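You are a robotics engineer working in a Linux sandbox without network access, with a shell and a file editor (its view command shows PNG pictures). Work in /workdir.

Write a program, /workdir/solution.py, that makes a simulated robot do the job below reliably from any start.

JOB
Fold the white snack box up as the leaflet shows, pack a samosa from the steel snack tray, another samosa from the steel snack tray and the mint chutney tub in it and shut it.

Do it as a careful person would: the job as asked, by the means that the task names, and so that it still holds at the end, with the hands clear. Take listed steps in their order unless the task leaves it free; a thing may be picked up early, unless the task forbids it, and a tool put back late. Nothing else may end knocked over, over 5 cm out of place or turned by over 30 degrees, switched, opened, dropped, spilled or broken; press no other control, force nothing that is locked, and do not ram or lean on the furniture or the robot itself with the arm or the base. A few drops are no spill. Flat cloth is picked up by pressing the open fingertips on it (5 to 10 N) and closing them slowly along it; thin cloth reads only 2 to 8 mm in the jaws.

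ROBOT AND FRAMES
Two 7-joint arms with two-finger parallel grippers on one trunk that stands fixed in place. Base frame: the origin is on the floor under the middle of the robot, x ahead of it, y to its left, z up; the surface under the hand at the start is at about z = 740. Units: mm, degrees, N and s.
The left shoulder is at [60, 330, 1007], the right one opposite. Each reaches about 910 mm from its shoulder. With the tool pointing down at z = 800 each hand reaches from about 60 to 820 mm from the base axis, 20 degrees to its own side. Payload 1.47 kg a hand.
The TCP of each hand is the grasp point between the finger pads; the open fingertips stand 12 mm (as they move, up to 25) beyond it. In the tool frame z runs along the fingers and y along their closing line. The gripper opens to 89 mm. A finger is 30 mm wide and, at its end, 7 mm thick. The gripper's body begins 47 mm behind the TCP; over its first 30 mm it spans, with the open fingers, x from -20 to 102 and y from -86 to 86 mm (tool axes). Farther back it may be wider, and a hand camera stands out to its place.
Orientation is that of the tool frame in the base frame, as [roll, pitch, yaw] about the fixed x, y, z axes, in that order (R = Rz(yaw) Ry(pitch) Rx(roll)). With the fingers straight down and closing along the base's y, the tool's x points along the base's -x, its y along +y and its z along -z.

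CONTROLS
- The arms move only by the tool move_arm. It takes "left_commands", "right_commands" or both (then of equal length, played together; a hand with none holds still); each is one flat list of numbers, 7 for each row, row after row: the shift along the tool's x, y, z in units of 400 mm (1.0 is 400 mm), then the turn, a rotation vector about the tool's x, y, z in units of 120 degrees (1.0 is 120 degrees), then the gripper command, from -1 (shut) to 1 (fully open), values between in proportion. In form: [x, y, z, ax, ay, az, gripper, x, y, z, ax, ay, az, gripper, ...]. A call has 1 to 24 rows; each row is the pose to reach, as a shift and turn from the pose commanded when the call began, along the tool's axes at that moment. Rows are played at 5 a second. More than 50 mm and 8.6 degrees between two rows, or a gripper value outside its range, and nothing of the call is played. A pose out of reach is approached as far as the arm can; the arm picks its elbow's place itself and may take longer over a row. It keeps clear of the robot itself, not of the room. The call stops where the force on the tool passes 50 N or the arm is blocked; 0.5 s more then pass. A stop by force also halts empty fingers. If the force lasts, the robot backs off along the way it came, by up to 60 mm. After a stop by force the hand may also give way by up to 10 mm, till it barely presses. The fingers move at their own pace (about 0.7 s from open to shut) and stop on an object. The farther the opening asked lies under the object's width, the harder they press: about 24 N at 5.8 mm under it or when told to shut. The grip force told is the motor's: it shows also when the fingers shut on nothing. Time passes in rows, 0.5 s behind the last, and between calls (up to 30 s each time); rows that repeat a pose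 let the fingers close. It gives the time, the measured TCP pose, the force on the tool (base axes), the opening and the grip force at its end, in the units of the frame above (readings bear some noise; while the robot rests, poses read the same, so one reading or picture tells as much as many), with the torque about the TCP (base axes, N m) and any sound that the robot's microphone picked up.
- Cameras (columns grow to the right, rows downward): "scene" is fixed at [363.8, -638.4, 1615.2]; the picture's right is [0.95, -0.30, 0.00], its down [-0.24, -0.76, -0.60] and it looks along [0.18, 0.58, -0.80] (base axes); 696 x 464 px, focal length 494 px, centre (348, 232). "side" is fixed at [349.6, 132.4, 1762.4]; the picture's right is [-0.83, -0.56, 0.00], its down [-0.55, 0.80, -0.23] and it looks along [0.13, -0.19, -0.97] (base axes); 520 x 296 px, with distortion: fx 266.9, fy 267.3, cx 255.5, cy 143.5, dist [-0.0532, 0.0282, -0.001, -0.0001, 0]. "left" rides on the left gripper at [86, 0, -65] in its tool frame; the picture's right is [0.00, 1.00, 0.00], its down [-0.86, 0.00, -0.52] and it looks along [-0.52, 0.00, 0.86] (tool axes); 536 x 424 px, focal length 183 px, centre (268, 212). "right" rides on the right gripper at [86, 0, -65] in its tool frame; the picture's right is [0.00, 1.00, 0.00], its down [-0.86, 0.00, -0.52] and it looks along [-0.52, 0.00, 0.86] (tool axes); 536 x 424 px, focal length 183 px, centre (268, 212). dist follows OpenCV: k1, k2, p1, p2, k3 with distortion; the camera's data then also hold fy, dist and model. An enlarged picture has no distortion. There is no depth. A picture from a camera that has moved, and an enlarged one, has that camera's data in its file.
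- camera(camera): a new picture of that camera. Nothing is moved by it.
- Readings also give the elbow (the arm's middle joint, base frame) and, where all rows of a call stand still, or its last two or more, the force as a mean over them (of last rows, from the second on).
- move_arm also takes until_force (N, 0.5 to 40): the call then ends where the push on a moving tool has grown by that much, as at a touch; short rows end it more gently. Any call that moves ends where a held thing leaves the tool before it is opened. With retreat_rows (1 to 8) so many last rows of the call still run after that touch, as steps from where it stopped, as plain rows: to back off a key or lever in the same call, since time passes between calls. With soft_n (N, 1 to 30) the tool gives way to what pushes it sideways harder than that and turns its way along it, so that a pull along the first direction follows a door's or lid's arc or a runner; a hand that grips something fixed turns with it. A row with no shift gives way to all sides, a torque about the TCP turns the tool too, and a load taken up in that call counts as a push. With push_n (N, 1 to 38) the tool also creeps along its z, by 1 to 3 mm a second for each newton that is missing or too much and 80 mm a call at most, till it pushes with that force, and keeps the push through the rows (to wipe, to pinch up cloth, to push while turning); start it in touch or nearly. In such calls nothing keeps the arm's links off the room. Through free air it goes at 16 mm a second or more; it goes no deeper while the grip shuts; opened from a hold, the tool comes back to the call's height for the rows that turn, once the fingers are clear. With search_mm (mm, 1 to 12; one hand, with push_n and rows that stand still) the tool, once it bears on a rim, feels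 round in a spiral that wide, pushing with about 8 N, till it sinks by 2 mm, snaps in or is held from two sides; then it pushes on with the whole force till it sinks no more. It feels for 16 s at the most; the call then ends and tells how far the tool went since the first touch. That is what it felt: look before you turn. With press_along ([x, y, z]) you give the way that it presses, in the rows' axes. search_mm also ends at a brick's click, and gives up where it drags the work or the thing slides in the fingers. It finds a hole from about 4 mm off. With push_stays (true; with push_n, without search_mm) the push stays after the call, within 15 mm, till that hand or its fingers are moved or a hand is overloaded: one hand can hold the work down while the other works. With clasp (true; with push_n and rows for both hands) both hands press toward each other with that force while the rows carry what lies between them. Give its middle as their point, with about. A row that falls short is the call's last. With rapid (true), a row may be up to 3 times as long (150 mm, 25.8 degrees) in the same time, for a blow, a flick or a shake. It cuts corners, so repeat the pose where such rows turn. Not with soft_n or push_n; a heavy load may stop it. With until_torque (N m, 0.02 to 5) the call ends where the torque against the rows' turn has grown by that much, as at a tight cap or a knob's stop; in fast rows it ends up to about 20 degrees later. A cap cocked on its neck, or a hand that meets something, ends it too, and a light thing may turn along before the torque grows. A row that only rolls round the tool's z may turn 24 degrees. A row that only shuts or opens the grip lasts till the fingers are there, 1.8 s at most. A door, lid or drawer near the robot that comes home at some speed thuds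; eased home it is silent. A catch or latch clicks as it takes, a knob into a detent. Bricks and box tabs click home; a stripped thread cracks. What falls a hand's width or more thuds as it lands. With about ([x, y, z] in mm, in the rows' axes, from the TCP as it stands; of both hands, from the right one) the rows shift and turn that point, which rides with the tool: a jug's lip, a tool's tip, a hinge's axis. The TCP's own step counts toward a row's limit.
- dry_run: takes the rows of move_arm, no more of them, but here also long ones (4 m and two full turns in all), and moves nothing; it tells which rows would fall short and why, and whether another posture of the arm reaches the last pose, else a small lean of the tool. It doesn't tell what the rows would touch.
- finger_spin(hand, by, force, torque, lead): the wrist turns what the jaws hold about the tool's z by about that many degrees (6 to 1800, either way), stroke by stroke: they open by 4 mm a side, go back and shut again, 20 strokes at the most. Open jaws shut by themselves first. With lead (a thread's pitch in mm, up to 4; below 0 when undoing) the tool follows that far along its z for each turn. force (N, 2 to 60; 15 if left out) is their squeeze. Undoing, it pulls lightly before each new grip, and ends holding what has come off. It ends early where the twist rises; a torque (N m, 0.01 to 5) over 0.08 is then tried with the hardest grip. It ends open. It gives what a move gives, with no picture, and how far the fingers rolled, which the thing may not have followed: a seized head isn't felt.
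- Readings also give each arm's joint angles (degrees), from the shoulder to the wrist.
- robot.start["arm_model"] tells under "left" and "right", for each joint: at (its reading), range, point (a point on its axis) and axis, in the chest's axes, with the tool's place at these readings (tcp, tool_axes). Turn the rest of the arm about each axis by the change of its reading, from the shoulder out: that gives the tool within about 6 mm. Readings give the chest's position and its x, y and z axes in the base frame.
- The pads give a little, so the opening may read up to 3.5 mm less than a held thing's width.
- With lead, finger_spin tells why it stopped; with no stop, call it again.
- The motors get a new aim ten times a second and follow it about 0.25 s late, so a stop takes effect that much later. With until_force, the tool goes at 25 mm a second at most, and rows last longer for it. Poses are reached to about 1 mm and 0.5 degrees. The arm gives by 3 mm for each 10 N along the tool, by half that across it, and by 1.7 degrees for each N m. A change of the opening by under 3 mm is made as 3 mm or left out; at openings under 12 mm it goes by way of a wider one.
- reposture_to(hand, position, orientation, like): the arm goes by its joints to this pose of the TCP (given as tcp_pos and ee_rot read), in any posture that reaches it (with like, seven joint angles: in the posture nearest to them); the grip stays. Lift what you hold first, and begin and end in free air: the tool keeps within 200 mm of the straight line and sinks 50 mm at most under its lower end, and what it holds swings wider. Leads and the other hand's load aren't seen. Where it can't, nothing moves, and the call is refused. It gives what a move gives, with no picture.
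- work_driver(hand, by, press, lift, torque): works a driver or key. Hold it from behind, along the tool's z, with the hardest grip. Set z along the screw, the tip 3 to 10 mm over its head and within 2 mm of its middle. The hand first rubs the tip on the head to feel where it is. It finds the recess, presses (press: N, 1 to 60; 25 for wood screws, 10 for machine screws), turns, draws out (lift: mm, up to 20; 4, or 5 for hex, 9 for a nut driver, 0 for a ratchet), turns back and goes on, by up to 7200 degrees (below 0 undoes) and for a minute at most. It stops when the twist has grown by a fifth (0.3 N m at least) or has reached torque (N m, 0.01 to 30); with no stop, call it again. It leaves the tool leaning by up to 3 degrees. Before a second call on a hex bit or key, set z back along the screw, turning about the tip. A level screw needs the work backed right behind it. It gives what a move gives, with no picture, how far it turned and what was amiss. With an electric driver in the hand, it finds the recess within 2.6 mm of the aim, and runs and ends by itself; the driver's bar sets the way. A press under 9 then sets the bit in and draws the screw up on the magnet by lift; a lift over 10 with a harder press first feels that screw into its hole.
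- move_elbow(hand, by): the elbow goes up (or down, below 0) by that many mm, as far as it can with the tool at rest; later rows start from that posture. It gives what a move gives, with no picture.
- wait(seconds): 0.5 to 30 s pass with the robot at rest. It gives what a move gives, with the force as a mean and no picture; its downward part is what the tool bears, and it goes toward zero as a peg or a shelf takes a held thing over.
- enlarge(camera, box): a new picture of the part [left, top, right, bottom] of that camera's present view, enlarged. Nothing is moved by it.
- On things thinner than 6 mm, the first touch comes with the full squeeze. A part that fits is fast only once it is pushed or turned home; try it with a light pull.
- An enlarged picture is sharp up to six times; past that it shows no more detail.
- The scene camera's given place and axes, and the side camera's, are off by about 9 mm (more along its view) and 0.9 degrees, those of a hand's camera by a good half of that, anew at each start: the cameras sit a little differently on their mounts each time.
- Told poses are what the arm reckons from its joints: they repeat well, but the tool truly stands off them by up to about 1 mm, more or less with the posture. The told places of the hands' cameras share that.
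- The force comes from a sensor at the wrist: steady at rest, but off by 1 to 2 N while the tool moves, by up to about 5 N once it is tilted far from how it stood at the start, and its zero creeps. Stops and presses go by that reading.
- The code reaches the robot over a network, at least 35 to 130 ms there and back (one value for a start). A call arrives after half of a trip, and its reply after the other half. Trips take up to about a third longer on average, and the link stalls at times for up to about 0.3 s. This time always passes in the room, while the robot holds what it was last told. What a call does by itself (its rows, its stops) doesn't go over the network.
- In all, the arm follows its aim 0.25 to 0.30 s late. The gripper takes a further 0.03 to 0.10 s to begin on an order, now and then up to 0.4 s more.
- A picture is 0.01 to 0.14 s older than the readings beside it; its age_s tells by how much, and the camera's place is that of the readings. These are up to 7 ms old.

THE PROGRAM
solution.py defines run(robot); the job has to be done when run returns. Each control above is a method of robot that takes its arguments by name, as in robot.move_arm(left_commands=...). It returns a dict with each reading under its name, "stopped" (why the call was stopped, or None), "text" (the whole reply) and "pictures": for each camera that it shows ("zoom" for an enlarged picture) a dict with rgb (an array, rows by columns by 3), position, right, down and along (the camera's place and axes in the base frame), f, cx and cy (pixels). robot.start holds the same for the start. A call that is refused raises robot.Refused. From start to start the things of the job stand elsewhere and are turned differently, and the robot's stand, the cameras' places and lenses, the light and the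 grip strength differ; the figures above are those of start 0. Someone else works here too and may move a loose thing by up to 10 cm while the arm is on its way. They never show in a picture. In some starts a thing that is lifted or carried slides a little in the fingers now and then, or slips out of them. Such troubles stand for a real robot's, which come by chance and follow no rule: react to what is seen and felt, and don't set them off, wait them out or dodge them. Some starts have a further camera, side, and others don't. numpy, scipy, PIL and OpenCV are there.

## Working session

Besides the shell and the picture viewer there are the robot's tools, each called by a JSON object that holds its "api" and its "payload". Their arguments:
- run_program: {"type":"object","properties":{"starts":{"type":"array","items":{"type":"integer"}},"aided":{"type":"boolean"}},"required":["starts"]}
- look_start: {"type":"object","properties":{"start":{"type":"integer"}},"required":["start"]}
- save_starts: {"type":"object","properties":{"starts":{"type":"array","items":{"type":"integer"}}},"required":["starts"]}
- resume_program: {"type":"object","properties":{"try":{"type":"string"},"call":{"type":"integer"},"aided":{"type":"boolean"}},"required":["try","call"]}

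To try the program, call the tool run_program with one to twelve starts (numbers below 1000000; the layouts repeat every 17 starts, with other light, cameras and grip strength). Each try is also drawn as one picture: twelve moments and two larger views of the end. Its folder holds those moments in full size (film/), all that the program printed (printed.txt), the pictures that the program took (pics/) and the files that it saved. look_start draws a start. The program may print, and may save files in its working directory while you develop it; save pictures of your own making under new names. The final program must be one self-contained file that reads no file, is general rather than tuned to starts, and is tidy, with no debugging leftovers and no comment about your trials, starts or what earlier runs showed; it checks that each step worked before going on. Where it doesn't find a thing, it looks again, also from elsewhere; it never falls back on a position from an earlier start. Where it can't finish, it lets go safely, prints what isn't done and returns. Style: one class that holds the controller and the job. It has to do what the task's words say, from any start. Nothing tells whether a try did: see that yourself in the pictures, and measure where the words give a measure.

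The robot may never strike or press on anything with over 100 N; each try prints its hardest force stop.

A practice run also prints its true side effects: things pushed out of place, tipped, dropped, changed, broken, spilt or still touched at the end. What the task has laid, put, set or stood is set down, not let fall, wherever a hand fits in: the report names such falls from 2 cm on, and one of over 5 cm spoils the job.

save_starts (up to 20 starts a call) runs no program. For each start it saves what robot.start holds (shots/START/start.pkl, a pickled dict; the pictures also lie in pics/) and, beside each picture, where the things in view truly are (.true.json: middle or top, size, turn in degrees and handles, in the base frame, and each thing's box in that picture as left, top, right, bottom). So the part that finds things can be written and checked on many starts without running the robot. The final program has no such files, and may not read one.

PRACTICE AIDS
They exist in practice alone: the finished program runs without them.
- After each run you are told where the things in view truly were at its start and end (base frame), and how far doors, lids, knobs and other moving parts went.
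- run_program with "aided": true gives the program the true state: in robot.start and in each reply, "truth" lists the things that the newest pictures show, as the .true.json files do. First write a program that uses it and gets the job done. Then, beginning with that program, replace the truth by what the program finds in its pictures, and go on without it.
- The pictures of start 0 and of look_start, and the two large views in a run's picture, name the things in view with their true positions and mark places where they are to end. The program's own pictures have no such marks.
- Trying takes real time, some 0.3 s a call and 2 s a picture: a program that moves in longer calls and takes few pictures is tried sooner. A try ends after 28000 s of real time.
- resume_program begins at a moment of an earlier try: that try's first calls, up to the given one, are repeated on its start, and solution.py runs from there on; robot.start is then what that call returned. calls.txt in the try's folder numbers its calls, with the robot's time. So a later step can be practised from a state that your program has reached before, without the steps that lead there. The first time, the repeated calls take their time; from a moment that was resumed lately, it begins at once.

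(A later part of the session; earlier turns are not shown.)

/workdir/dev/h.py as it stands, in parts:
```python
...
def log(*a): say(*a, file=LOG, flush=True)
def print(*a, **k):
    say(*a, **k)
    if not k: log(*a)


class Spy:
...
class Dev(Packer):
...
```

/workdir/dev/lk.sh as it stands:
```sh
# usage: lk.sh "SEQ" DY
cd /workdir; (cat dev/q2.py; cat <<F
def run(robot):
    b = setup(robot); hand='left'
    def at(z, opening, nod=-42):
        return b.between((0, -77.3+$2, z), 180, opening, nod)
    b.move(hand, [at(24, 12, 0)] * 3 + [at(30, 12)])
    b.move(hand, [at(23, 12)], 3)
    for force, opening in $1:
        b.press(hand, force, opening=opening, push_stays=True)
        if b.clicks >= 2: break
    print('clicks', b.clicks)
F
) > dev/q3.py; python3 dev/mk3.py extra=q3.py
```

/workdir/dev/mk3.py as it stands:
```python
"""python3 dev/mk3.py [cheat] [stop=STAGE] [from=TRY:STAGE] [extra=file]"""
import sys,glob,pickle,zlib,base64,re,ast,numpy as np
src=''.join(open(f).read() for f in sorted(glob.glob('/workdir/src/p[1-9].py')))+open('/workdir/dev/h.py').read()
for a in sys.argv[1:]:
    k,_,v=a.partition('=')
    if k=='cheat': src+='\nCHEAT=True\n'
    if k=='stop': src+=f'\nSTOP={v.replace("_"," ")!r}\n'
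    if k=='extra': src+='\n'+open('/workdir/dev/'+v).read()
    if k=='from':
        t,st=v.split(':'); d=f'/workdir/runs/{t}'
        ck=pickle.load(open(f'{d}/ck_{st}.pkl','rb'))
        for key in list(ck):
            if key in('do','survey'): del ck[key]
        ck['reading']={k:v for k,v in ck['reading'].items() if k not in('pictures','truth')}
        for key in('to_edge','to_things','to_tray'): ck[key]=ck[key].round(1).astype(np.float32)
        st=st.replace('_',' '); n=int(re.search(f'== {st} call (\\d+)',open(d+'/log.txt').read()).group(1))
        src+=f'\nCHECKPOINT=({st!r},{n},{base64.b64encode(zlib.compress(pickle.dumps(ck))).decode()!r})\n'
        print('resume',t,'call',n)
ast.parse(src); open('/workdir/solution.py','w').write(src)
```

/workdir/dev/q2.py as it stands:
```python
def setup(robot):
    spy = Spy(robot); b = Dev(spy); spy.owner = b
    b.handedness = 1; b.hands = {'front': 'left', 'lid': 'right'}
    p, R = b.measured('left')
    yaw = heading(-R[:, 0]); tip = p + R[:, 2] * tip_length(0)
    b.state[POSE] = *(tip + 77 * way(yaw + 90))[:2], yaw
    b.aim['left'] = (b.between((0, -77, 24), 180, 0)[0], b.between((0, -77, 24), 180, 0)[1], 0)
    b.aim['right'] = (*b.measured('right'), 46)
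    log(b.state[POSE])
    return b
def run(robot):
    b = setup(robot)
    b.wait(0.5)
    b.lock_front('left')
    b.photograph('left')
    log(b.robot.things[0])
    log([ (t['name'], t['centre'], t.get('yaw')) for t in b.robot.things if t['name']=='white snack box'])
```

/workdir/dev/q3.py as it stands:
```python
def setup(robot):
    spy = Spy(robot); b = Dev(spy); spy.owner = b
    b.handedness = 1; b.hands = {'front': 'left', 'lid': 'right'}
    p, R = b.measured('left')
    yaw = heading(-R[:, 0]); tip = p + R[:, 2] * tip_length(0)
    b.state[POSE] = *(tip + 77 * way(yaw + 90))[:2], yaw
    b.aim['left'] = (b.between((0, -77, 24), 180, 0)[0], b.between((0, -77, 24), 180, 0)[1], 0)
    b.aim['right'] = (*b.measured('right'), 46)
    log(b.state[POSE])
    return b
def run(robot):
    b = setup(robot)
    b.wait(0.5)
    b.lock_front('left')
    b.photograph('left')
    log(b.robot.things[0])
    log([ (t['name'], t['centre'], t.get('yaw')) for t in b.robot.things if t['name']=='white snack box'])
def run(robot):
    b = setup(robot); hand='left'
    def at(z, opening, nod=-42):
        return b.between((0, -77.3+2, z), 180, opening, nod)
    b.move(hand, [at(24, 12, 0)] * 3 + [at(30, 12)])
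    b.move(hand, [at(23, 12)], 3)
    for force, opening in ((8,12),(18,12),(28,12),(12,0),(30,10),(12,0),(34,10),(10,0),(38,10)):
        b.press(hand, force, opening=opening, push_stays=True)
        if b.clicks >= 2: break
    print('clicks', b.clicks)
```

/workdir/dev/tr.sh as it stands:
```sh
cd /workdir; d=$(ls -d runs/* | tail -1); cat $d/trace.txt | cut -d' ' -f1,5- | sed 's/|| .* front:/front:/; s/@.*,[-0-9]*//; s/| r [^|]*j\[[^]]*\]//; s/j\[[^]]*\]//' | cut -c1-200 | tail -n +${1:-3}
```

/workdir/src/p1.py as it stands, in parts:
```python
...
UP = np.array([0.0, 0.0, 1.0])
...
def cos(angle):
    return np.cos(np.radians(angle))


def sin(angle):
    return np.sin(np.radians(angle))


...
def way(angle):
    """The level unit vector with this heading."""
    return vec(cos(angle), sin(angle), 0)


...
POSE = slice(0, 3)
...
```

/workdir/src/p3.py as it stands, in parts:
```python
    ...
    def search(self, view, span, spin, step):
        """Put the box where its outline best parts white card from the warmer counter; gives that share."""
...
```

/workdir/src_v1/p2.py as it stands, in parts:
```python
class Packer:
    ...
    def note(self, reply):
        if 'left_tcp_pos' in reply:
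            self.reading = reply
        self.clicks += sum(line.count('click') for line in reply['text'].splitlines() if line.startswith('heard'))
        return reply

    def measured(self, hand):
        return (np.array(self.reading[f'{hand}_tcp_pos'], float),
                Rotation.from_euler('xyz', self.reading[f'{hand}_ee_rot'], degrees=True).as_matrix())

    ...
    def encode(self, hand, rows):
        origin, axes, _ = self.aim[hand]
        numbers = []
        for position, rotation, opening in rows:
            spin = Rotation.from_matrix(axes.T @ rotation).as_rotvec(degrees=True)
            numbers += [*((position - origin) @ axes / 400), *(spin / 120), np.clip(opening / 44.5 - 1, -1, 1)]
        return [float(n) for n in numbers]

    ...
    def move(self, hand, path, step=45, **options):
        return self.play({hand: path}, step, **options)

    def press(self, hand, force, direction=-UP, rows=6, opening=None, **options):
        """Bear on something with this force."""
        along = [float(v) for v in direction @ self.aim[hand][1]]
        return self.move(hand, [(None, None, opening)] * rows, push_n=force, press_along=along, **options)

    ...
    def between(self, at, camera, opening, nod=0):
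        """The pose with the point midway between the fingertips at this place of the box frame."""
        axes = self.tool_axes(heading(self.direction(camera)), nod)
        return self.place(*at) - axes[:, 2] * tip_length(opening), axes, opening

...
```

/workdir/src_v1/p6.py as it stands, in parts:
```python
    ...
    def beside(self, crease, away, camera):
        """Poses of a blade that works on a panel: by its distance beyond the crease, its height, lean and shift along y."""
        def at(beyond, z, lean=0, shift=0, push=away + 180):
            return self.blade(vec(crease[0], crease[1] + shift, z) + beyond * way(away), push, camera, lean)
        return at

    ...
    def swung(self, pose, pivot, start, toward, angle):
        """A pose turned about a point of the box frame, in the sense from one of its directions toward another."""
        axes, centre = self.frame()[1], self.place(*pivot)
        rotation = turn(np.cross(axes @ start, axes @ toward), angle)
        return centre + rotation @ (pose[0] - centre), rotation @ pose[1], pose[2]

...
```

{"api": "resume_program", "payload": {"try": "075_start106", "call": 159, "aided": true}}

```text
start 106: the program ran to its end; ended at 364 s after 8 calls; force stops 0; side effects: snack box is still touched; snack box front is still touched; snack box roll is still touched; picture: runs/079_start106/film.png
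truly, at the start (base frame, mm): white snack box middle [408.0, -214.0, 741.0], turned -175.0 degrees; samosa middle [552.0, 200.0, 754.0], turned 127.0 degrees; white snack box inside top [408.0, -216.0, 742.0], turned -175.0 degrees; samosa middle [632.0, 175.0, 754.0], turned 77.0 degrees; mint chutney tub middle [472.0, 237.0, 756.0], turned 69.0 degrees; white snack box left back ear middle [541.0, -309.0, 741.0], turned to 0.0 degrees (shut 90.0, open 0.0); snack box leaflet middle [717.0, -186.0, 873.0], turned -102.0 degrees; white snack box left side middle [532.0, -203.0, 741.0], turned to 0.0 degrees (shut 90.0, open 0.0); steel snack tray middle [556.0, 205.0, 746.0], turned 69.0 degrees; white snack box left lid wing middle [542.0, -418.0, 741.0], turned to 0.0 degrees (shut 90.0, open 0.0); white snack box back wall middle [418.0, -322.0, 741.0], turned to -0.0 degrees (shut 90.0, open 0.0); white snack box lid middle [428.0, -425.0, 741.0], turned to 0.0 degrees (shut 90.0, open 0.0); white snack box left front ear middle [521.0, -97.0, 741.0], turned to -0.0 degrees (shut 90.0, open 0.0); white snack box front wall middle [398.0, -107.0, 741.0], turned to -0.0 degrees (shut 90.0, open 0.0); white snack box lid flap middle [438.0, -525.0, 741.0], turned to -0.0 degrees (shut 90.0, open 0.0); white snack box right back ear middle [295.0, -332.0, 741.0], turned to 0.0 degrees (shut 90.0, open 0.0)
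truly, at the end (base frame, mm): white snack box middle [412.0, -180.0, 741.0], turned -178.0 degrees; samosa middle [552.0, 200.0, 754.0], turned 127.0 degrees; white snack box inside top [412.0, -181.0, 742.0], turned -178.0 degrees; samosa middle [632.0, 175.0, 754.0], turned 77.0 degrees; mint chutney tub middle [472.0, 237.0, 756.0], turned 69.0 degrees; white snack box inner wall middle [410.0, -106.0, 769.0], turned to 91.2 degrees (shut 90.0, open 0.0); white snack box front wall middle [410.0, -101.0, 769.0], turned to 90.4 degrees (shut 90.0, open 0.0); white snack box wall top middle [410.0, -103.0, 797.0], turned to 88.1 degrees (shut 90.0, open 0.0); white snack box back wall middle [415.0, -288.0, 741.0], turned to 0.2 degrees (shut 90.0, open 0.0); white snack box left back ear middle [481.0, -256.0, 769.0], turned to 88.8 degrees (shut 90.0, open 0.0); white snack box right back ear middle [348.0, -260.0, 768.0], turned to 88.6 degrees (shut 90.0, open 0.0); white snack box left front ear middle [477.0, -101.0, 769.0], turned to 90.2 degrees (shut 90.0, open 0.0); white snack box right side middle [316.0, -183.0, 769.0], turned to 90.6 degrees (shut 90.0, open 0.0); white snack box left side middle [508.0, -177.0, 769.0], turned to 89.7 degrees (shut 90.0, open 0.0); white snack box lid middle [419.0, -392.0, 741.0], turned to -0.2 degrees (shut 90.0, open 0.0); white snack box left lid wing middle [533.0, -392.0, 741.0], turned to 0.1 degrees (shut 90.0, open 0.0)
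truly, parts that move: white snack box left back ear turns from 90 (shut) to 0 (open) degrees: 0 at the start, 0 to 88.8 on the way, 88.8 at the end; white snack box left side turns from 90 (shut) to 0 (open) degrees: 0 at the start, 0 to 89.8 on the way, 89.7 at the end; white snack box left lid wing turns from 90 (shut) to 0 (open) degrees: 0 at the start, 0 to 0.1 on the way, 0.1 at the end; white snack box back wall turns from 90 (shut) to 0 (open) degrees: -0 at the start, -0 to 0.2 on the way, 0.2 at the end; white snack box lid turns from 90 (shut) to 0 (open) degrees: 0 at the start, -0.2 to 0 on the way, -0.2 at the end; white snack box left front ear turns from 90 (shut) to 0 (open) degrees: -0 at the start, -0 to 91.3 on the way, 90.2 at the end; white snack box front wall turns from 90 (shut) to 0 (open) degrees: -0 at the start, -0 to 90.5 on the way, 90.4 at the end; white snack box lid flap turns from 90 (shut) to 0 (open) degrees: -0 at the start, -0 to -0 on the way, -0 at the end
clicks 2
```

```bash
sh /workdir/dev/tr.sh | sed 's/NS:.*FFE:[0-9]*//'; cd /workdir; sh dev/lk.sh "((8,12),(18,12),(28,12),(12,0),(30,10),(12,0),(34,10),(10,0),(38,10))" 2
```

```text
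3 | l [  0.9 -75.3  18.5] F[1.4 1.8 6.4] w12.8/0   || front:90 top:44 inn:129  
4 | l [  0.6 -77.3  18.1] F[ 2.6 -0.8 12.1] w6.4/19   || front:90 top:53 inn:126  
5 | l [  0.4 -77.2  17.9] F[ 7.1 -7.8 28.2] w6.4/20   || front:90 top:55 inn:124  
6 | l [  0.9 -74.8  15.2] F[ 5.3 -5.5 26.8] w11.6/8   || front:90 top:74 inn:100  
7 | l [  0.9 -77.5  15.5] F[ 1.6 -1.9 13.2] w6.8/16   || front:90 top:74 inn:106  
8 | l [  0.8 -75.1  14.3] F[ 5.7 -7.2 29.2] w10.4/1   || front:90 top:88 inn:91   click
```

{"api": "resume_program", "payload": {"try": "075_start106", "call": 159, "aided": true}}

```text
start 106: the program ran to its end; ended at 369 s after 11 calls; force stops 0; side effects: snack box is still touched; snack box front is still touched; snack box roll is still touched; snack box inner is still touched; picture: runs/080_start106/film.png
truly, at the start (base frame, mm): white snack box middle [408.0, -214.0, 741.0], turned -175.0 degrees; samosa middle [552.0, 200.0, 754.0], turned 127.0 degrees; white snack box inside top [408.0, -216.0, 742.0], turned -175.0 degrees; samosa middle [632.0, 175.0, 754.0], turned 77.0 degrees; mint chutney tub middle [472.0, 237.0, 756.0], turned 69.0 degrees; white snack box left back ear middle [541.0, -309.0, 741.0], turned to 0.0 degrees (shut 90.0, open 0.0); snack box leaflet middle [717.0, -186.0, 873.0], turned -102.0 degrees; white snack box left side middle [532.0, -203.0, 741.0], turned to 0.0 degrees (shut 90.0, open 0.0); steel snack tray middle [556.0, 205.0, 746.0], turned 69.0 degrees; white snack box left lid wing middle [542.0, -418.0, 741.0], turned to 0.0 degrees (shut 90.0, open 0.0); white snack box back wall middle [418.0, -322.0, 741.0], turned to -0.0 degrees (shut 90.0, open 0.0); white snack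 box lid middle [428.0, -425.0, 741.0], turned to 0.0 degrees (shut 90.0, open 0.0); white snack box left front ear middle [521.0, -97.0, 741.0], turned to -0.0 degrees (shut 90.0, open 0.0); white snack box front wall middle [398.0, -107.0, 741.0], turned to -0.0 degrees (shut 90.0, open 0.0); white snack box lid flap middle [438.0, -525.0, 741.0], turned to -0.0 degrees (shut 90.0, open 0.0); white snack box right back ear middle [295.0, -332.0, 741.0], turned to 0.0 degrees (shut 90.0, open 0.0)
truly, at the end (base frame, mm): white snack box middle [412.0, -180.0, 741.0], turned -178.0 degrees; samosa middle [552.0, 200.0, 754.0], turned 127.0 degrees; white snack box inside top [412.0, -181.0, 742.0], turned -178.0 degrees; samosa middle [632.0, 175.0, 754.0], turned 77.0 degrees; mint chutney tub middle [472.0, 237.0, 756.0], turned 69.0 degrees; white snack box inner wall middle [410.0, -107.0, 771.0], turned to 102.6 degrees (shut 90.0, open 0.0); white snack box front wall middle [410.0, -101.0, 769.0], turned to 90.1 degrees (shut 90.0, open 0.0); white snack box wall top middle [410.0, -103.0, 798.0], turned to 73.4 degrees (shut 90.0, open 0.0); white snack box back wall middle [415.0, -288.0, 741.0], turned to 0.2 degrees (shut 90.0, open 0.0); white snack box left back ear middle [481.0, -256.0, 769.0], turned to 88.8 degrees (shut 90.0, open 0.0); white snack box right back ear middle [348.0, -260.0, 768.0], turned to 88.6 degrees (shut 90.0, open 0.0); white snack box left front ear middle [477.0, -101.0, 769.0], turned to 89.7 degrees (shut 90.0, open 0.0); white snack box right side middle [317.0, -183.0, 769.0], turned to 90.4 degrees (shut 90.0, open 0.0); white snack box left side middle [508.0, -178.0, 769.0], turned to 89.6 degrees (shut 90.0,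 open 0.0); white snack box lid middle [418.0, -392.0, 741.0], turned to -0.2 degrees (shut 90.0, open 0.0); white snack box left lid wing middle [533.0, -392.0, 741.0], turned to 0.1 degrees (shut 90.0, open 0.0)
truly, parts that move: white snack box left back ear turns from 90 (shut) to 0 (open) degrees: 0 at the start, 0 to 88.8 on the way, 88.8 at the end; white snack box left side turns from 90 (shut) to 0 (open) degrees: 0 at the start, 0 to 89.7 on the way, 89.6 at the end; white snack box left lid wing turns from 90 (shut) to 0 (open) degrees: 0 at the start, 0 to 0.1 on the way, 0.1 at the end; white snack box back wall turns from 90 (shut) to 0 (open) degrees: -0 at the start, -0 to 0.2 on the way, 0.2 at the end; white snack box lid turns from 90 (shut) to 0 (open) degrees: 0 at the start, -0.2 to 0 on the way, -0.2 at the end; white snack box left front ear turns from 90 (shut) to 0 (open) degrees: -0 at the start, -0 to 90 on the way, 89.7 at the end; white snack box front wall turns from 90 (shut) to 0 (open) degrees: -0 at the start, -0 to 90.5 on the way, 90.1 at the end; white snack box lid flap turns from 90 (shut) to 0 (open) degrees: -0 at the start, -0 to -0 on the way, -0 at the end
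clicks 0
```

```bash
sh /workdir/dev/tr.sh | sed 's/NS:.*FFE:[0-9]*//'
```

```text
3 | l [  0.5 -74.3  19. ] F[ 1.1 -0.8  7.2] w12.4/2   || front:90 top:43 inn:129  
4 | l [  0.8 -73.8  17.4] F[ 3.2 -4.4 18. ] w12.8/2   || front:90 top:50 inn:122  
5 | l [  0.9 -73.6  15. ] F[ 6.1 -7.  27.4] w13.6/3   || front:90 top:78 inn:94  
6 | l [  0.9 -75.   15. ] F[ 1.6 -2.1 12.3] w12.0/16   || front:89 top:76 inn:98  
7 | l [  0.8 -74.2  14.9] F[ 6.  -7.5 31. ] w12.0/5   || front:89 top:76 inn:98  
8 | l [  0.8 -75.5  14.8] F[ 2.5 -2.2 12.2] w10.8/20   || front:90 top:74 inn:101  
9 | l [  0.8 -74.3  14.5] F[ 6.8 -9.2 33.3] w11.6/5   || front:90 top:75 inn:101  
10 | l [  0.7 -75.5  14.5] F[ 0.1 -0.8 10.4] w10.4/20   || front:90 top:74 inn:102  
11 | l [  0.3 -73.4  14.4] F[  7.7 -10.   37.3] w12.8/5   || front:90 top:73 inn:103  
```

```bash
cd /workdir; cat > dev/lk.sh <<'E'
# usage: lk.sh "SEQ" DY LEAN
cd /workdir; (cat dev/q2.py; cat <<F
def run(robot):
    b = setup(robot); hand='left'
    def at(z, opening, nod=-42):
        return b.swung(b.between((0, -77.3+$2, z), 180, opening, nod), (0, -77.3+$2, z + 40), UP, way(90), $3)
    b.move(hand, [at(24, 12, 0)] * 3 + [at(30, 12)])
    b.move(hand, [at(23, 12)], 3)
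    for force, opening in $1:
        b.press(hand, force, opening=opening, push_stays=True)
        if b.clicks >= 2: break
    print('clicks', b.clicks)
F
) > dev/q3.py; python3 dev/mk3.py extra=q3.py
E
sed -i 's/| cut -c1-200/| sed "s,NS:.*FFE:[0-9]*,," | cut -c1-200/' dev/tr.sh
sh dev/lk.sh "((8,12),(18,12),(26,12),(32,12),(12,0),(30,12))" 0 5
```

```text
(no output)
```

{"api": "resume_program", "payload": {"try": "075_start106", "call": 159, "aided": true}}

```text
start 106: the program ran to its end; ended at 363 s after 8 calls; force stops 0; side effects: snack box is still touched; snack box roll is still touched; picture: runs/081_start106/film.png
truly, at the start (base frame, mm): white snack box middle [408.0, -214.0, 741.0], turned -175.0 degrees; samosa middle [552.0, 200.0, 754.0], turned 127.0 degrees; white snack box inside top [408.0, -216.0, 742.0], turned -175.0 degrees; samosa middle [632.0, 175.0, 754.0], turned 77.0 degrees; mint chutney tub middle [472.0, 237.0, 756.0], turned 69.0 degrees; white snack box left back ear middle [541.0, -309.0, 741.0], turned to 0.0 degrees (shut 90.0, open 0.0); snack box leaflet middle [717.0, -186.0, 873.0], turned -102.0 degrees; white snack box left side middle [532.0, -203.0, 741.0], turned to 0.0 degrees (shut 90.0, open 0.0); steel snack tray middle [556.0, 205.0, 746.0], turned 69.0 degrees; white snack box left lid wing middle [542.0, -418.0, 741.0], turned to 0.0 degrees (shut 90.0, open 0.0); white snack box back wall middle [418.0, -322.0, 741.0], turned to -0.0 degrees (shut 90.0, open 0.0); white snack box lid middle [428.0, -425.0, 741.0], turned to 0.0 degrees (shut 90.0, open 0.0); white snack box left front ear middle [521.0, -97.0, 741.0], turned to -0.0 degrees (shut 90.0, open 0.0);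 white snack box front wall middle [398.0, -107.0, 741.0], turned to -0.0 degrees (shut 90.0, open 0.0); white snack box lid flap middle [438.0, -525.0, 741.0], turned to -0.0 degrees (shut 90.0, open 0.0); white snack box right back ear middle [295.0, -332.0, 741.0], turned to 0.0 degrees (shut 90.0, open 0.0)
truly, at the end (base frame, mm): white snack box middle [412.0, -180.0, 741.0], turned -178.0 degrees; samosa middle [552.0, 200.0, 754.0], turned 127.0 degrees; white snack box inside top [412.0, -181.0, 742.0], turned -178.0 degrees; samosa middle [632.0, 175.0, 754.0], turned 77.0 degrees; mint chutney tub middle [472.0, 237.0, 756.0], turned 69.0 degrees; white snack box inner wall middle [410.0, -105.0, 769.0], turned to 89.8 degrees (shut 90.0, open 0.0); white snack box front wall middle [410.0, -101.0, 769.0], turned to 90.5 degrees (shut 90.0, open 0.0); white snack box wall top middle [410.0, -103.0, 797.0], turned to 90.5 degrees (shut 90.0, open 0.0); white snack box back wall middle [415.0, -288.0, 741.0], turned to 0.3 degrees (shut 90.0, open 0.0); white snack box left back ear middle [481.0, -256.0, 769.0], turned to 88.8 degrees (shut 90.0, open 0.0); white snack box right back ear middle [348.0, -260.0, 768.0], turned to 88.6 degrees (shut 90.0, open 0.0); white snack box left front ear middle [477.0, -101.0, 769.0], turned to 90.1 degrees (shut 90.0, open 0.0); white snack box right side middle [317.0, -183.0, 769.0], turned to 90.7 degrees (shut 90.0, open 0.0); white snack box left side middle [508.0, -177.0, 769.0], turned to 89.7 degrees (shut 90.0, open 0.0); white snack box lid middle [419.0, -392.0, 741.0], turned to -0.2 degrees (shut 90.0, open 0.0); white snack box left lid wing middle [533.0, -392.0, 741.0], turned to 0.1 degrees (shut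 90.0, open 0.0)
truly, parts that move: white snack box left back ear turns from 90 (shut) to 0 (open) degrees: 0 at the start, 0 to 88.8 on the way, 88.8 at the end; white snack box left side turns from 90 (shut) to 0 (open) degrees: 0 at the start, 0 to 89.7 on the way, 89.7 at the end; white snack box left lid wing turns from 90 (shut) to 0 (open) degrees: 0 at the start, 0 to 0.1 on the way, 0.1 at the end; white snack box back wall turns from 90 (shut) to 0 (open) degrees: -0 at the start, -0 to 0.3 on the way, 0.3 at the end; white snack box lid turns from 90 (shut) to 0 (open) degrees: 0 at the start, -0.2 to 0 on the way, -0.2 at the end; white snack box left front ear turns from 90 (shut) to 0 (open) degrees: -0 at the start, -0 to 90.8 on the way, 90.1 at the end; white snack box front wall turns from 90 (shut) to 0 (open) degrees: -0 at the start, -0 to 90.5 on the way, 90.5 at the end; white snack box lid flap turns from 90 (shut) to 0 (open) degrees: -0 at the start, -0 to -0 on the way, -0 at the end
clicks 2
```

```bash
sh /workdir/dev/tr.sh 1
```

```text
1 | l [  1.8 -77.7  30.3] F[ 1.1  3.1 -0.5] w12.4/2   || front:90 top:47 inn:129  
2 | l [  0.7 -77.6  24.5] F[0.2 2.9 1.5] w12.0/1   || front:90 top:48 inn:128  
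3 | l [  1.  -78.4  18.3] F[1.8 1.7 7.6] w12.0/1   || front:90 top:51 inn:127  
4 | l [  1.3 -77.   15.7] F[ 2.4  0.3 16.4] w11.6/0   || front:90 top:72 inn:106  
5 | l [  1.7 -76.6  14.9] F[ 4.7 -3.1 25.3] w11.6/0   || front:90 top:72 inn:106  
6 | l [  1.8 -76.2  14.5] F[ 6.1 -5.4 31.4] w11.6/0   || front:90 top:72 inn:106  
7 | l [  1.7 -78.   14.5] F[ 2.2 -0.1 10.9] w8.4/20   || front:90 top:74 inn:106  
8 | l [  1.2 -76.6  13.5] F[ 5.7 -4.7 29.4] w12.0/0   || front:90 top:90 inn:90   click
```

```bash
cd /workdir; sh dev/lk.sh "((8,12),(18,12),(28,12),(10,0),(30,12),(8,0),(34,12))" 2 9
```

```text
(no output)
```

{"api": "resume_program", "payload": {"try": "075_start106", "call": 159, "aided": true}}

```text
start 106: the program ran to its end; ended at 362 s after 7 calls; force stops 0; side effects: snack box is still touched; snack box front is still touched; snack box roll is still touched; picture: runs/082_start106/film.png
truly, at the start (base frame, mm): white snack box middle [408.0, -214.0, 741.0], turned -175.0 degrees; samosa middle [552.0, 200.0, 754.0], turned 127.0 degrees; white snack box inside top [408.0, -216.0, 742.0], turned -175.0 degrees; samosa middle [632.0, 175.0, 754.0], turned 77.0 degrees; mint chutney tub middle [472.0, 237.0, 756.0], turned 69.0 degrees; white snack box left back ear middle [541.0, -309.0, 741.0], turned to 0.0 degrees (shut 90.0, open 0.0); snack box leaflet middle [717.0, -186.0, 873.0], turned -102.0 degrees; white snack box left side middle [532.0, -203.0, 741.0], turned to 0.0 degrees (shut 90.0, open 0.0); steel snack tray middle [556.0, 205.0, 746.0], turned 69.0 degrees; white snack box left lid wing middle [542.0, -418.0, 741.0], turned to 0.0 degrees (shut 90.0, open 0.0); white snack box back wall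 middle [418.0, -322.0, 741.0], turned to -0.0 degrees (shut 90.0, open 0.0); white snack box lid middle [428.0, -425.0, 741.0], turned to 0.0 degrees (shut 90.0, open 0.0); white snack box left front ear middle [521.0, -97.0, 741.0], turned to -0.0 degrees (shut 90.0, open 0.0); white snack box front wall middle [398.0, -107.0, 741.0], turned to -0.0 degrees (shut 90.0, open 0.0); white snack box lid flap middle [438.0, -525.0, 741.0], turned to -0.0 degrees (shut 90.0, open 0.0); white snack box right back ear middle [295.0, -332.0, 741.0], turned to 0.0 degrees (shut 90.0, open 0.0)
truly, at the end (base frame, mm): white snack box middle [412.0, -180.0, 741.0], turned -178.0 degrees; samosa middle [552.0, 200.0, 754.0], turned 127.0 degrees; white snack box inside top [412.0, -181.0, 742.0], turned -178.0 degrees; samosa middle [632.0, 175.0, 754.0], turned 77.0 degrees; mint chutney tub middle [472.0, 237.0, 756.0], turned 69.0 degrees; white snack box inner wall middle [410.0, -105.0, 769.0], turned to 87.9 degrees (shut 90.0, open 0.0); white snack box front wall middle [410.0, -101.0, 769.0], turned to 90.4 degrees (shut 90.0, open 0.0); white snack box wall top middle [410.0, -103.0, 797.0], turned to 92.6 degrees (shut 90.0, open 0.0); white snack box back wall middle [415.0, -288.0, 741.0], turned to 0.3 degrees (shut 90.0, open 0.0); white snack box left back ear middle [481.0, -256.0, 769.0], turned to 88.8 degrees (shut 90.0, open 0.0); white snack box right back ear middle [348.0, -260.0, 768.0], turned to 88.6 degrees (shut 90.0, open 0.0); white snack box left front ear middle [477.0, -101.0, 769.0], turned to 90.0 degrees (shut 90.0, open 0.0); white snack box right side middle [317.0, -183.0, 769.0], turned to 90.7 degrees (shut 90.0, open 0.0); white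 snack box left side middle [508.0, -177.0, 769.0], turned to 89.7 degrees (shut 90.0, open 0.0); white snack box lid middle [419.0, -391.0, 741.0], turned to -0.3 degrees (shut 90.0, open 0.0); white snack box left lid wing middle [533.0, -392.0, 741.0], turned to 0.1 degrees (shut 90.0, open 0.0)
truly, parts that move: white snack box left back ear turns from 90 (shut) to 0 (open) degrees: 0 at the start, 0 to 88.8 on the way, 88.8 at the end; white snack box left side turns from 90 (shut) to 0 (open) degrees: 0 at the start, 0 to 89.8 on the way, 89.7 at the end; white snack box left lid wing turns from 90 (shut) to 0 (open) degrees: 0 at the start, 0 to 0.1 on the way, 0.1 at the end; white snack box back wall turns from 90 (shut) to 0 (open) degrees: -0 at the start, -0 to 0.3 on the way, 0.3 at the end; white snack box lid turns from 90 (shut) to 0 (open) degrees: 0 at the start, -0.3 to 0 on the way, -0.3 at the end; white snack box left front ear turns from 90 (shut) to 0 (open) degrees: -0 at the start, -0 to 90.8 on the way, 90 at the end; white snack box front wall turns from 90 (shut) to 0 (open) degrees: -0 at the start, -0 to 90.5 on the way, 90.4 at the end; white snack box lid flap turns from 90 (shut) to 0 (open) degrees: -0 at the start, -0 to -0 on the way, -0 at the end
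clicks 2
```

```bash
sh /workdir/dev/tr.sh 1; cd /workdir; sh dev/lk.sh "((8,12),(18,12),(28,12),(10,0),(30,12),(8,0),(34,12))" -3 9
```

```text
1 | l [  1.1 -78.1  31.2] F[0.9 4.  0.2] w12.4/2   || front:90 top:49 inn:128  
2 | l [  0.7 -78.1  25.7] F[0.2 2.8 1.5] w12.4/1   || front:90 top:50 inn:128  
3 | l [  0.8 -79.   18.5] F[2.2 1.6 7.1] w12.4/1   || front:90 top:54 inn:125  
4 | l [  1.1 -78.7  16.8] F[ 3.9 -2.  17. ] w12.8/3   || front:90 top:62 inn:116  
5 | l [  1.  -78.   15.5] F[ 6.6 -4.7 27.4] w13.2/3   || front:90 top:72 inn:106  
6 | l [  0.8 -78.8  15.1] F[ 2.  -0.6 10. ] w12.0/19   || front:90 top:73 inn:107  
7 | l [  0.7 -78.1  13.7] F[ 5.9 -5.1 29.8] w13.2/3   || front:90 top:93 inn:88   click
```

{"api": "resume_program", "payload": {"try": "075_start106", "call": 159, "aided": true}}

```text
start 106: the program ran to its end; ended at 358 s after 5 calls; force stops 0; side effects: snack box is still touched; snack box front is still touched; snack box roll is still touched; picture: runs/083_start106/film.png
truly, at the start (base frame, mm): white snack box middle [408.0, -214.0, 741.0], turned -175.0 degrees; samosa middle [552.0, 200.0, 754.0], turned 127.0 degrees; white snack box inside top [408.0, -216.0, 742.0], turned -175.0 degrees; samosa middle [632.0, 175.0, 754.0], turned 77.0 degrees; mint chutney tub middle [472.0, 237.0, 756.0], turned 69.0 degrees; white snack box left back ear middle [541.0, -309.0, 741.0], turned to 0.0 degrees (shut 90.0, open 0.0); snack box leaflet middle [717.0, -186.0, 873.0], turned -102.0 degrees; white snack box left side middle [532.0, -203.0, 741.0], turned to 0.0 degrees (shut 90.0, open 0.0); steel snack tray middle [556.0, 205.0, 746.0], turned 69.0 degrees; white snack box left lid wing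 middle [542.0, -418.0, 741.0], turned to 0.0 degrees (shut 90.0, open 0.0); white snack box back wall middle [418.0, -322.0, 741.0], turned to -0.0 degrees (shut 90.0, open 0.0); white snack box lid middle [428.0, -425.0, 741.0], turned to 0.0 degrees (shut 90.0, open 0.0); white snack box left front ear middle [521.0, -97.0, 741.0], turned to -0.0 degrees (shut 90.0, open 0.0); white snack box front wall middle [398.0, -107.0, 741.0], turned to -0.0 degrees (shut 90.0, open 0.0); white snack box lid flap middle [438.0, -525.0, 741.0], turned to -0.0 degrees (shut 90.0, open 0.0); white snack box right back ear middle [295.0, -332.0, 741.0], turned to 0.0 degrees (shut 90.0, open 0.0)
truly, at the end (base frame, mm): white snack box middle [412.0, -179.0, 741.0], turned -178.0 degrees; samosa middle [552.0, 200.0, 754.0], turned 127.0 degrees; white snack box inside top [412.0, -180.0, 742.0], turned -178.0 degrees; samosa middle [632.0, 175.0, 754.0], turned 77.0 degrees; mint chutney tub middle [472.0, 237.0, 756.0], turned 69.0 degrees; white snack box inner wall middle [409.0, -104.0, 769.0], turned to 87.0 degrees (shut 90.0, open 0.0); white snack box front wall middle [409.0, -99.0, 769.0], turned to 90.4 degrees (shut 90.0, open 0.0); white snack box wall top middle [409.0, -102.0, 797.0], turned to 93.4 degrees (shut 90.0, open 0.0); white snack box back wall middle [415.0, -286.0, 741.0], turned to 0.3 degrees (shut 90.0, open 0.0); white snack box left back ear middle [481.0, -254.0, 769.0], turned to 88.8 degrees (shut 90.0, open 0.0); white snack box right back ear middle [348.0, -259.0, 768.0], turned to 88.6 degrees (shut 90.0, open 0.0); white snack box left front ear middle [476.0, -99.0, 769.0], turned to 90.0 degrees (shut 90.0, open 0.0); white snack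 box right side middle [316.0, -182.0, 769.0], turned to 90.7 degrees (shut 90.0, open 0.0); white snack box left side middle [508.0, -176.0, 769.0], turned to 89.8 degrees (shut 90.0, open 0.0); white snack box lid middle [419.0, -390.0, 741.0], turned to -0.3 degrees (shut 90.0, open 0.0); white snack box left lid wing middle [533.0, -390.0, 741.0], turned to 0.1 degrees (shut 90.0, open 0.0)
truly, parts that move: white snack box left back ear turns from 90 (shut) to 0 (open) degrees: 0 at the start, 0 to 88.8 on the way, 88.8 at the end; white snack box left side turns from 90 (shut) to 0 (open) degrees: 0 at the start, 0 to 89.8 on the way, 89.8 at the end; white snack box left lid wing turns from 90 (shut) to 0 (open) degrees: 0 at the start, 0 to 0.1 on the way, 0.1 at the end; white snack box back wall turns from 90 (shut) to 0 (open) degrees: -0 at the start, -0 to 0.3 on the way, 0.3 at the end; white snack box lid turns from 90 (shut) to 0 (open) degrees: 0 at the start, -0.3 to 0 on the way, -0.3 at the end; white snack box left front ear turns from 90 (shut) to 0 (open) degrees: -0 at the start, -0 to 90 on the way, 90 at the end; white snack box front wall turns from 90 (shut) to 0 (open) degrees: -0 at the start, -0 to 90.5 on the way, 90.4 at the end; white snack box lid flap turns from 90 (shut) to 0 (open) degrees: -0 at the start, -0 to -0 on the way, -0 at the end
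clicks 2
```

```bash
sh /workdir/dev/tr.sh 1
```

```text
1 | l [  2.1 -80.9  32.2] F[-0.1  6.2  1.6] w13.2/3   || front:90 top:52 inn:127  
2 | l [  2.1 -80.6  26.8] F[0.2 5.4 3.4] w13.2/2   || front:90 top:53 inn:127  
3 | l [  1.7 -80.6  20.1] F[-0.3  5.7  2.8] w13.2/2   || front:90 top:53 inn:126  
4 | l [  1.8 -80.5  15.7] F[ 2.9  1.8 16.2] w13.2/2   || front:90 top:78 inn:102  
5 | l [  2.3 -79.6  13.7] F[ 6.3 -2.  28.1] w12.8/2   || front:90 top:93 inn:87   click
```

```bash
cd /workdir; python3 - <<'E'
import glob,re,numpy as np
rows=[]
for f in sorted(glob.glob('runs/0[5-7]*/trace.txt')):
    T=open(f).read().splitlines()
    L=[l for l in T if 'fold>pry>press' in l]
    met=[l for l in T if 'other arm' in l]
    for l in met[:1]: print('MEET',f[5:16],l[:260])
    if not L: continue
    l=L[0]; m=re.search(r'@(-?\d+),(-?\d+),(-?\d+)',l)
    if not m or ' NS:' in l and 'FS:' in l: continue
    x,y,yaw=map(float,m.groups()); a=np.radians(yaw)
    ex,ey=np.array([np.cos(a),np.sin(a)]),np.array([-np.sin(a),np.cos(a)])
    if abs((yaw+180)%360-180)<90: continue
    o=np.array([x,y]); hold=o-55*ey; d=np.array([60,330])-hold; d/=np.linalg.norm(d)
    w=o+116*ex+5*ey-hold
    rows.append((abs(d[0]*w[1]-d[1]*w[0]),f[5:16],x,y,yaw,re.findall(r'j\[[^]]*\]',l)))
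for r in sorted(rows)[:14]: print('%.0f'%r[0],*r[1:])
print(len(rows),np.percentile([r[0] for r in rows],[25,50,75]))
E
```

```text
MEET 070_start0/ 103 232s withdraw>rise move_arm | l [  5.  -58.5  79.8] F[-0.1  0.1 -0.2] w44.9/0 j[-12. 147.] || NS:91 NBE:-30 NFE:-30 @469,-142,196 !! left hand out of reach, approached as far as the arm can: row 3 (row 3: the arm would meet the other arm; short by 14.0 mm 
MEET 070_start11 164 393s fold_front>lock_front move_arm | l [  0.4 -74.2  26.9] F[0.8 1.8 0.4] w12.5/1 j[-19. 103.] | r [-3.5 54.7  1.4] F[ 0.4  1.2 24. ] w48.4/6 j[46. 70.] || front:90 top:38 inn:131 NS:90 NBE:90 NFE:90 FS:91 FBE:88 FFE:90 @316,-260,187 !! left hand out of r
MEET 076_start11 37 79s fold>pry>travel move_arm | l [ -1.7 -54.8   2.1] F[ 2.   0.  23.3] w48.1/6 j[-16. 106.] | r [138.6  22.8 105.1] F[ 0.1  0.2 -0.8] w28.4/0 j[20. 61.] ||  @481,-92,165 !! right hand out of reach, approached as far as the arm can: row 11 (row 11: the arm w
116 070_start10 447.0 -66.0 174.0 ['j[-14. 117.]', 'j[21. 41.]']
117 074_start65 479.0 -108.0 174.0 ['j[-14. 118.]', 'j[15. 34.]']
118 070_start14 481.0 -109.0 175.0 ['j[-14. 118.]', 'j[15. 34.]']
118 073_start44 450.0 -76.0 176.0 ['j[-13. 120.]', 'j[20. 39.]']
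119 070_start15 512.0 -86.0 180.0 ['j[-12. 121.]', 'j[ 6. 28.]']
121 070_start12 479.0 -121.0 177.0 ['j[-14. 122.]', 'j[10. 30.]']
123 070_start6/ 536.0 -74.0 187.0 ['j[-17. 124.]', 'j[-1. 20.]']
124 074_start57 537.0 -75.0 187.0 ['j[-17. 123.]', 'j[-1. 20.]']
125 070_start13 435.0 -158.0 177.0 ['j[-13. 128.]', 'j[-1. 27.]']
125 073_start47 436.0 -167.0 177.0 ['j[-14. 129.]', 'j[ 0. 25.]']
126 070_start16 438.0 -176.0 177.0 ['j[-12. 131.]', 'j[-0. 24.]']
127 073_start36 448.0 -129.0 183.0 ['j[  2. 140.]', 'j[11. 24.]']
127 070_start2/ 441.0 -108.0 184.0 ['j[-10. 133.]', 'j[ 7. 25.]']
127 069_start8/ 425.0 -158.0 180.0 ['j[ -9. 134.]', 'j[ 1. 24.]']
32 [124.66808592 128.59054747 130.01838211]
```

```bash
cd /workdir; cat > dev/q4.py <<'E'
def run(robot):
    spy = Spy(robot); b = Dev(spy); spy.owner = b
    b.handedness = 1; b.hands = {'front': 'left', 'lid': 'right'}
    b.state[POSE] = 481, -92, 165
    b.aim['left'] = (*b.measured('left'), 46)
    at = b.beside((96, 5), 0, 180)
    b.move('right', [at(110, 125, 12)])
    for drop in (0, -15, -25, -40):
        if drop:
            r = b.note(spy.move_elbow(hand='left', by=drop))
        log('drop', drop, b.reading['left_elbow'], b.reading['left_joint angles'], b.reading['left_force'], b.reading['right_elbow'])
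        for z in (125, 60, 4):
            rows = [at(x, z, 12) for x in range(110, -6, -5)]
            r = spy.dry_run(right_commands=b.encode('right', rows))
            m = re.search(r'row (\d+): the arm would meet', r['text'])
            log('  z', z, 'meets at beyond', 115 - 5 * int(m.group(1)) if m else r['text'][:200])
E
python3 dev/mk3.py extra=q4.py
```

```text
(no output)
```

{"api": "resume_program", "payload": {"try": "076_start112", "call": 36}}

```text
start 112: the program ran to its end; ended at 84 s after 16 calls; force stops 0; side effects: snack box is still touched; picture: runs/084_start112/film.png
truly, at the start (base frame, mm): white snack box middle [452.0, -56.0, 741.0], turned 152.0 degrees; samosa middle [493.0, 303.0, 754.0], turned -126.0 degrees; white snack box inside top [451.0, -57.0, 742.0], turned 152.0 degrees; samosa middle [556.0, 248.0, 754.0], turned -76.0 degrees; mint chutney tub middle [616.0, 183.0, 756.0], turned -134.0 degrees; white snack box front wall middle [503.0, 39.0, 741.0], turned to -0.0 degrees (shut 90.0, open 0.0); white snack box back wall middle [400.0, -151.0, 741.0], turned to -0.0 degrees (shut 90.0, open 0.0); white snack box left side middle [561.0, -115.0, 741.0], turned to -0.0 degrees (shut 90.0, open 0.0); white snack box right side middle [343.0, 3.0, 741.0], turned to -0.0 degrees (shut 90.0, open 0.0); white snack box wall top middle [518.0, 66.0, 741.0], turned to 0.0 degrees (shut 90.0, open 0.0); white snack box left front ear middle [611.0, -21.0, 741.0], turned to -0.0 degrees (shut 90.0, open 0.0); white snack box left back ear middle [510.0, -209.0, 741.0], turned to 0.0 degrees (shut 90.0, open 0.0); white snack box inner wall middle [532.0, 92.0, 741.0], turned to 0.0 degrees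 (shut 90.0, open 0.0); white snack box right front ear middle [394.0, 97.0, 741.0], turned to -0.0 degrees (shut 90.0, open 0.0); white snack box right back ear middle [292.0, -91.0, 741.0], turned to 0.0 degrees (shut 90.0, open 0.0); steel snack tray middle [551.0, 245.0, 746.0], turned -134.0 degrees
truly, at the end (base frame, mm): white snack box middle [481.0, -92.0, 741.0], turned 165.0 degrees; samosa middle [493.0, 303.0, 754.0], turned -126.0 degrees; white snack box inside top [481.0, -93.0, 742.0], turned 165.0 degrees; samosa middle [556.0, 248.0, 754.0], turned -76.0 degrees; mint chutney tub middle [616.0, 183.0, 756.0], turned -134.0 degrees; white snack box front wall middle [509.0, 12.0, 741.0], turned to 0.0 degrees (shut 90.0, open 0.0); white snack box wall top middle [517.0, 42.0, 741.0], turned to 0.5 degrees (shut 90.0, open 0.0); white snack box inner wall middle [524.0, 70.0, 741.0], turned to -0.0 degrees (shut 90.0, open 0.0); white snack box left front ear middle [628.0, -21.0, 741.0], turned to 0.0 degrees (shut 90.0, open 0.0); white snack box right front ear middle [389.0, 43.0, 741.0], turned to 0.0 degrees (shut 90.0, open 0.0); white snack box left side middle [601.0, -124.0, 741.0], turned to 0.0 degrees (shut 90.0, open 0.0); white snack box right side middle [361.0, -60.0, 741.0], turned to 0.0 degrees (shut 90.0, open 0.0); white snack box back wall middle [453.0, -196.0, 741.0], turned to 0.0 degrees (shut 90.0, open 0.0); white snack box right back ear middle [334.0, -163.0, 741.0], turned to 0.0 degrees (shut 90.0, open 0.0); white snack box left back ear middle [573.0, -227.0, 741.0], turned to 0.0 degrees (shut 90.0, open 0.0); white snack box lid middle [426.0, -296.0, 741.0], turned to -0.0 degrees (shut 90.0, open 0.0)
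truly, parts that move: white snack box front wall turns from 90 (shut) to 0 (open) degrees: -0 at the start, -0 to -0 on the way, 0 at the end; white snack box back wall turns from 90 (shut) to 0 (open) degrees: -0 at the start, -0 to -0 on the way, 0 at the end; white snack box left side turns from 90 (shut) to 0 (open) degrees: -0 at the start, -0 to -0 on the way, 0 at the end; white snack box right side turns from 90 (shut) to 0 (open) degrees: -0 at the start, -0 to -0 on the way, 0 at the end; white snack box wall top turns from 90 (shut) to 0 (open) degrees: 0 at the start, 0 to 0.5 on the way, 0.5 at the end; white snack box left front ear turns from 90 (shut) to 0 (open) degrees: -0 at the start, -0 to -0 on the way, 0 at the end; white snack box left back ear turns from 90 (shut) to 0 (open) degrees: 0 at the start, 0 to 0 on the way, 0 at the end; white snack box inner wall turns from 90 (shut) to 0 (open) degrees: 0 at the start, 0 to 0 on the way, -0 at the end
```

```bash
cd /workdir; cat $(ls -d runs/* | tail -1)/log.txt
```

```text
drop 0 [198.0, 165.1, 1213.1] [54.0, 36.4, -15.7, 102.8, 14.4, 43.1, 105.6] [-1.8, 0.2, 23.1] [38.2, -321.2, 1304.1]
  z 125 meets at beyond 60
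  z 60 meets at beyond 55
  z 4 meets at beyond 65
drop -15 [173.2, 136.0, 1202.9] [66.7, 40.0, -30.5, 101.9, 27.6, 46.1, 97.4] [-1.2, -0.4, 23.9] [38.0, -319.9, 1304.0]
  z 125 meets at beyond 60
  z 60 meets at beyond 70
  z 4 meets at beyond 85
drop -25 [299.1, 289.1, 1180.0] [0.7, 47.1, 46.7, 100.9, -42.6, 51.7, 141.5] [0.6, 1.8, 24.4] [38.0, -319.9, 1304.0]
  z 125 meets at beyond every row is in reach
  z 60 meets at beyond every row is in reach
  z 4 meets at beyond every row is in reach
drop -40 [326.8, 325.9, 1138.0] [-9.1, 58.8, 62.6, 99.3, -59.3, 61.9, 149.7] [0.6, 1.9, 24.1] [38.0, -321.0, 1303.9]
  z 125 meets at beyond every row is in reach
  z 60 meets at beyond every row is in reach
  z 4 meets at beyond every row is in reach
```

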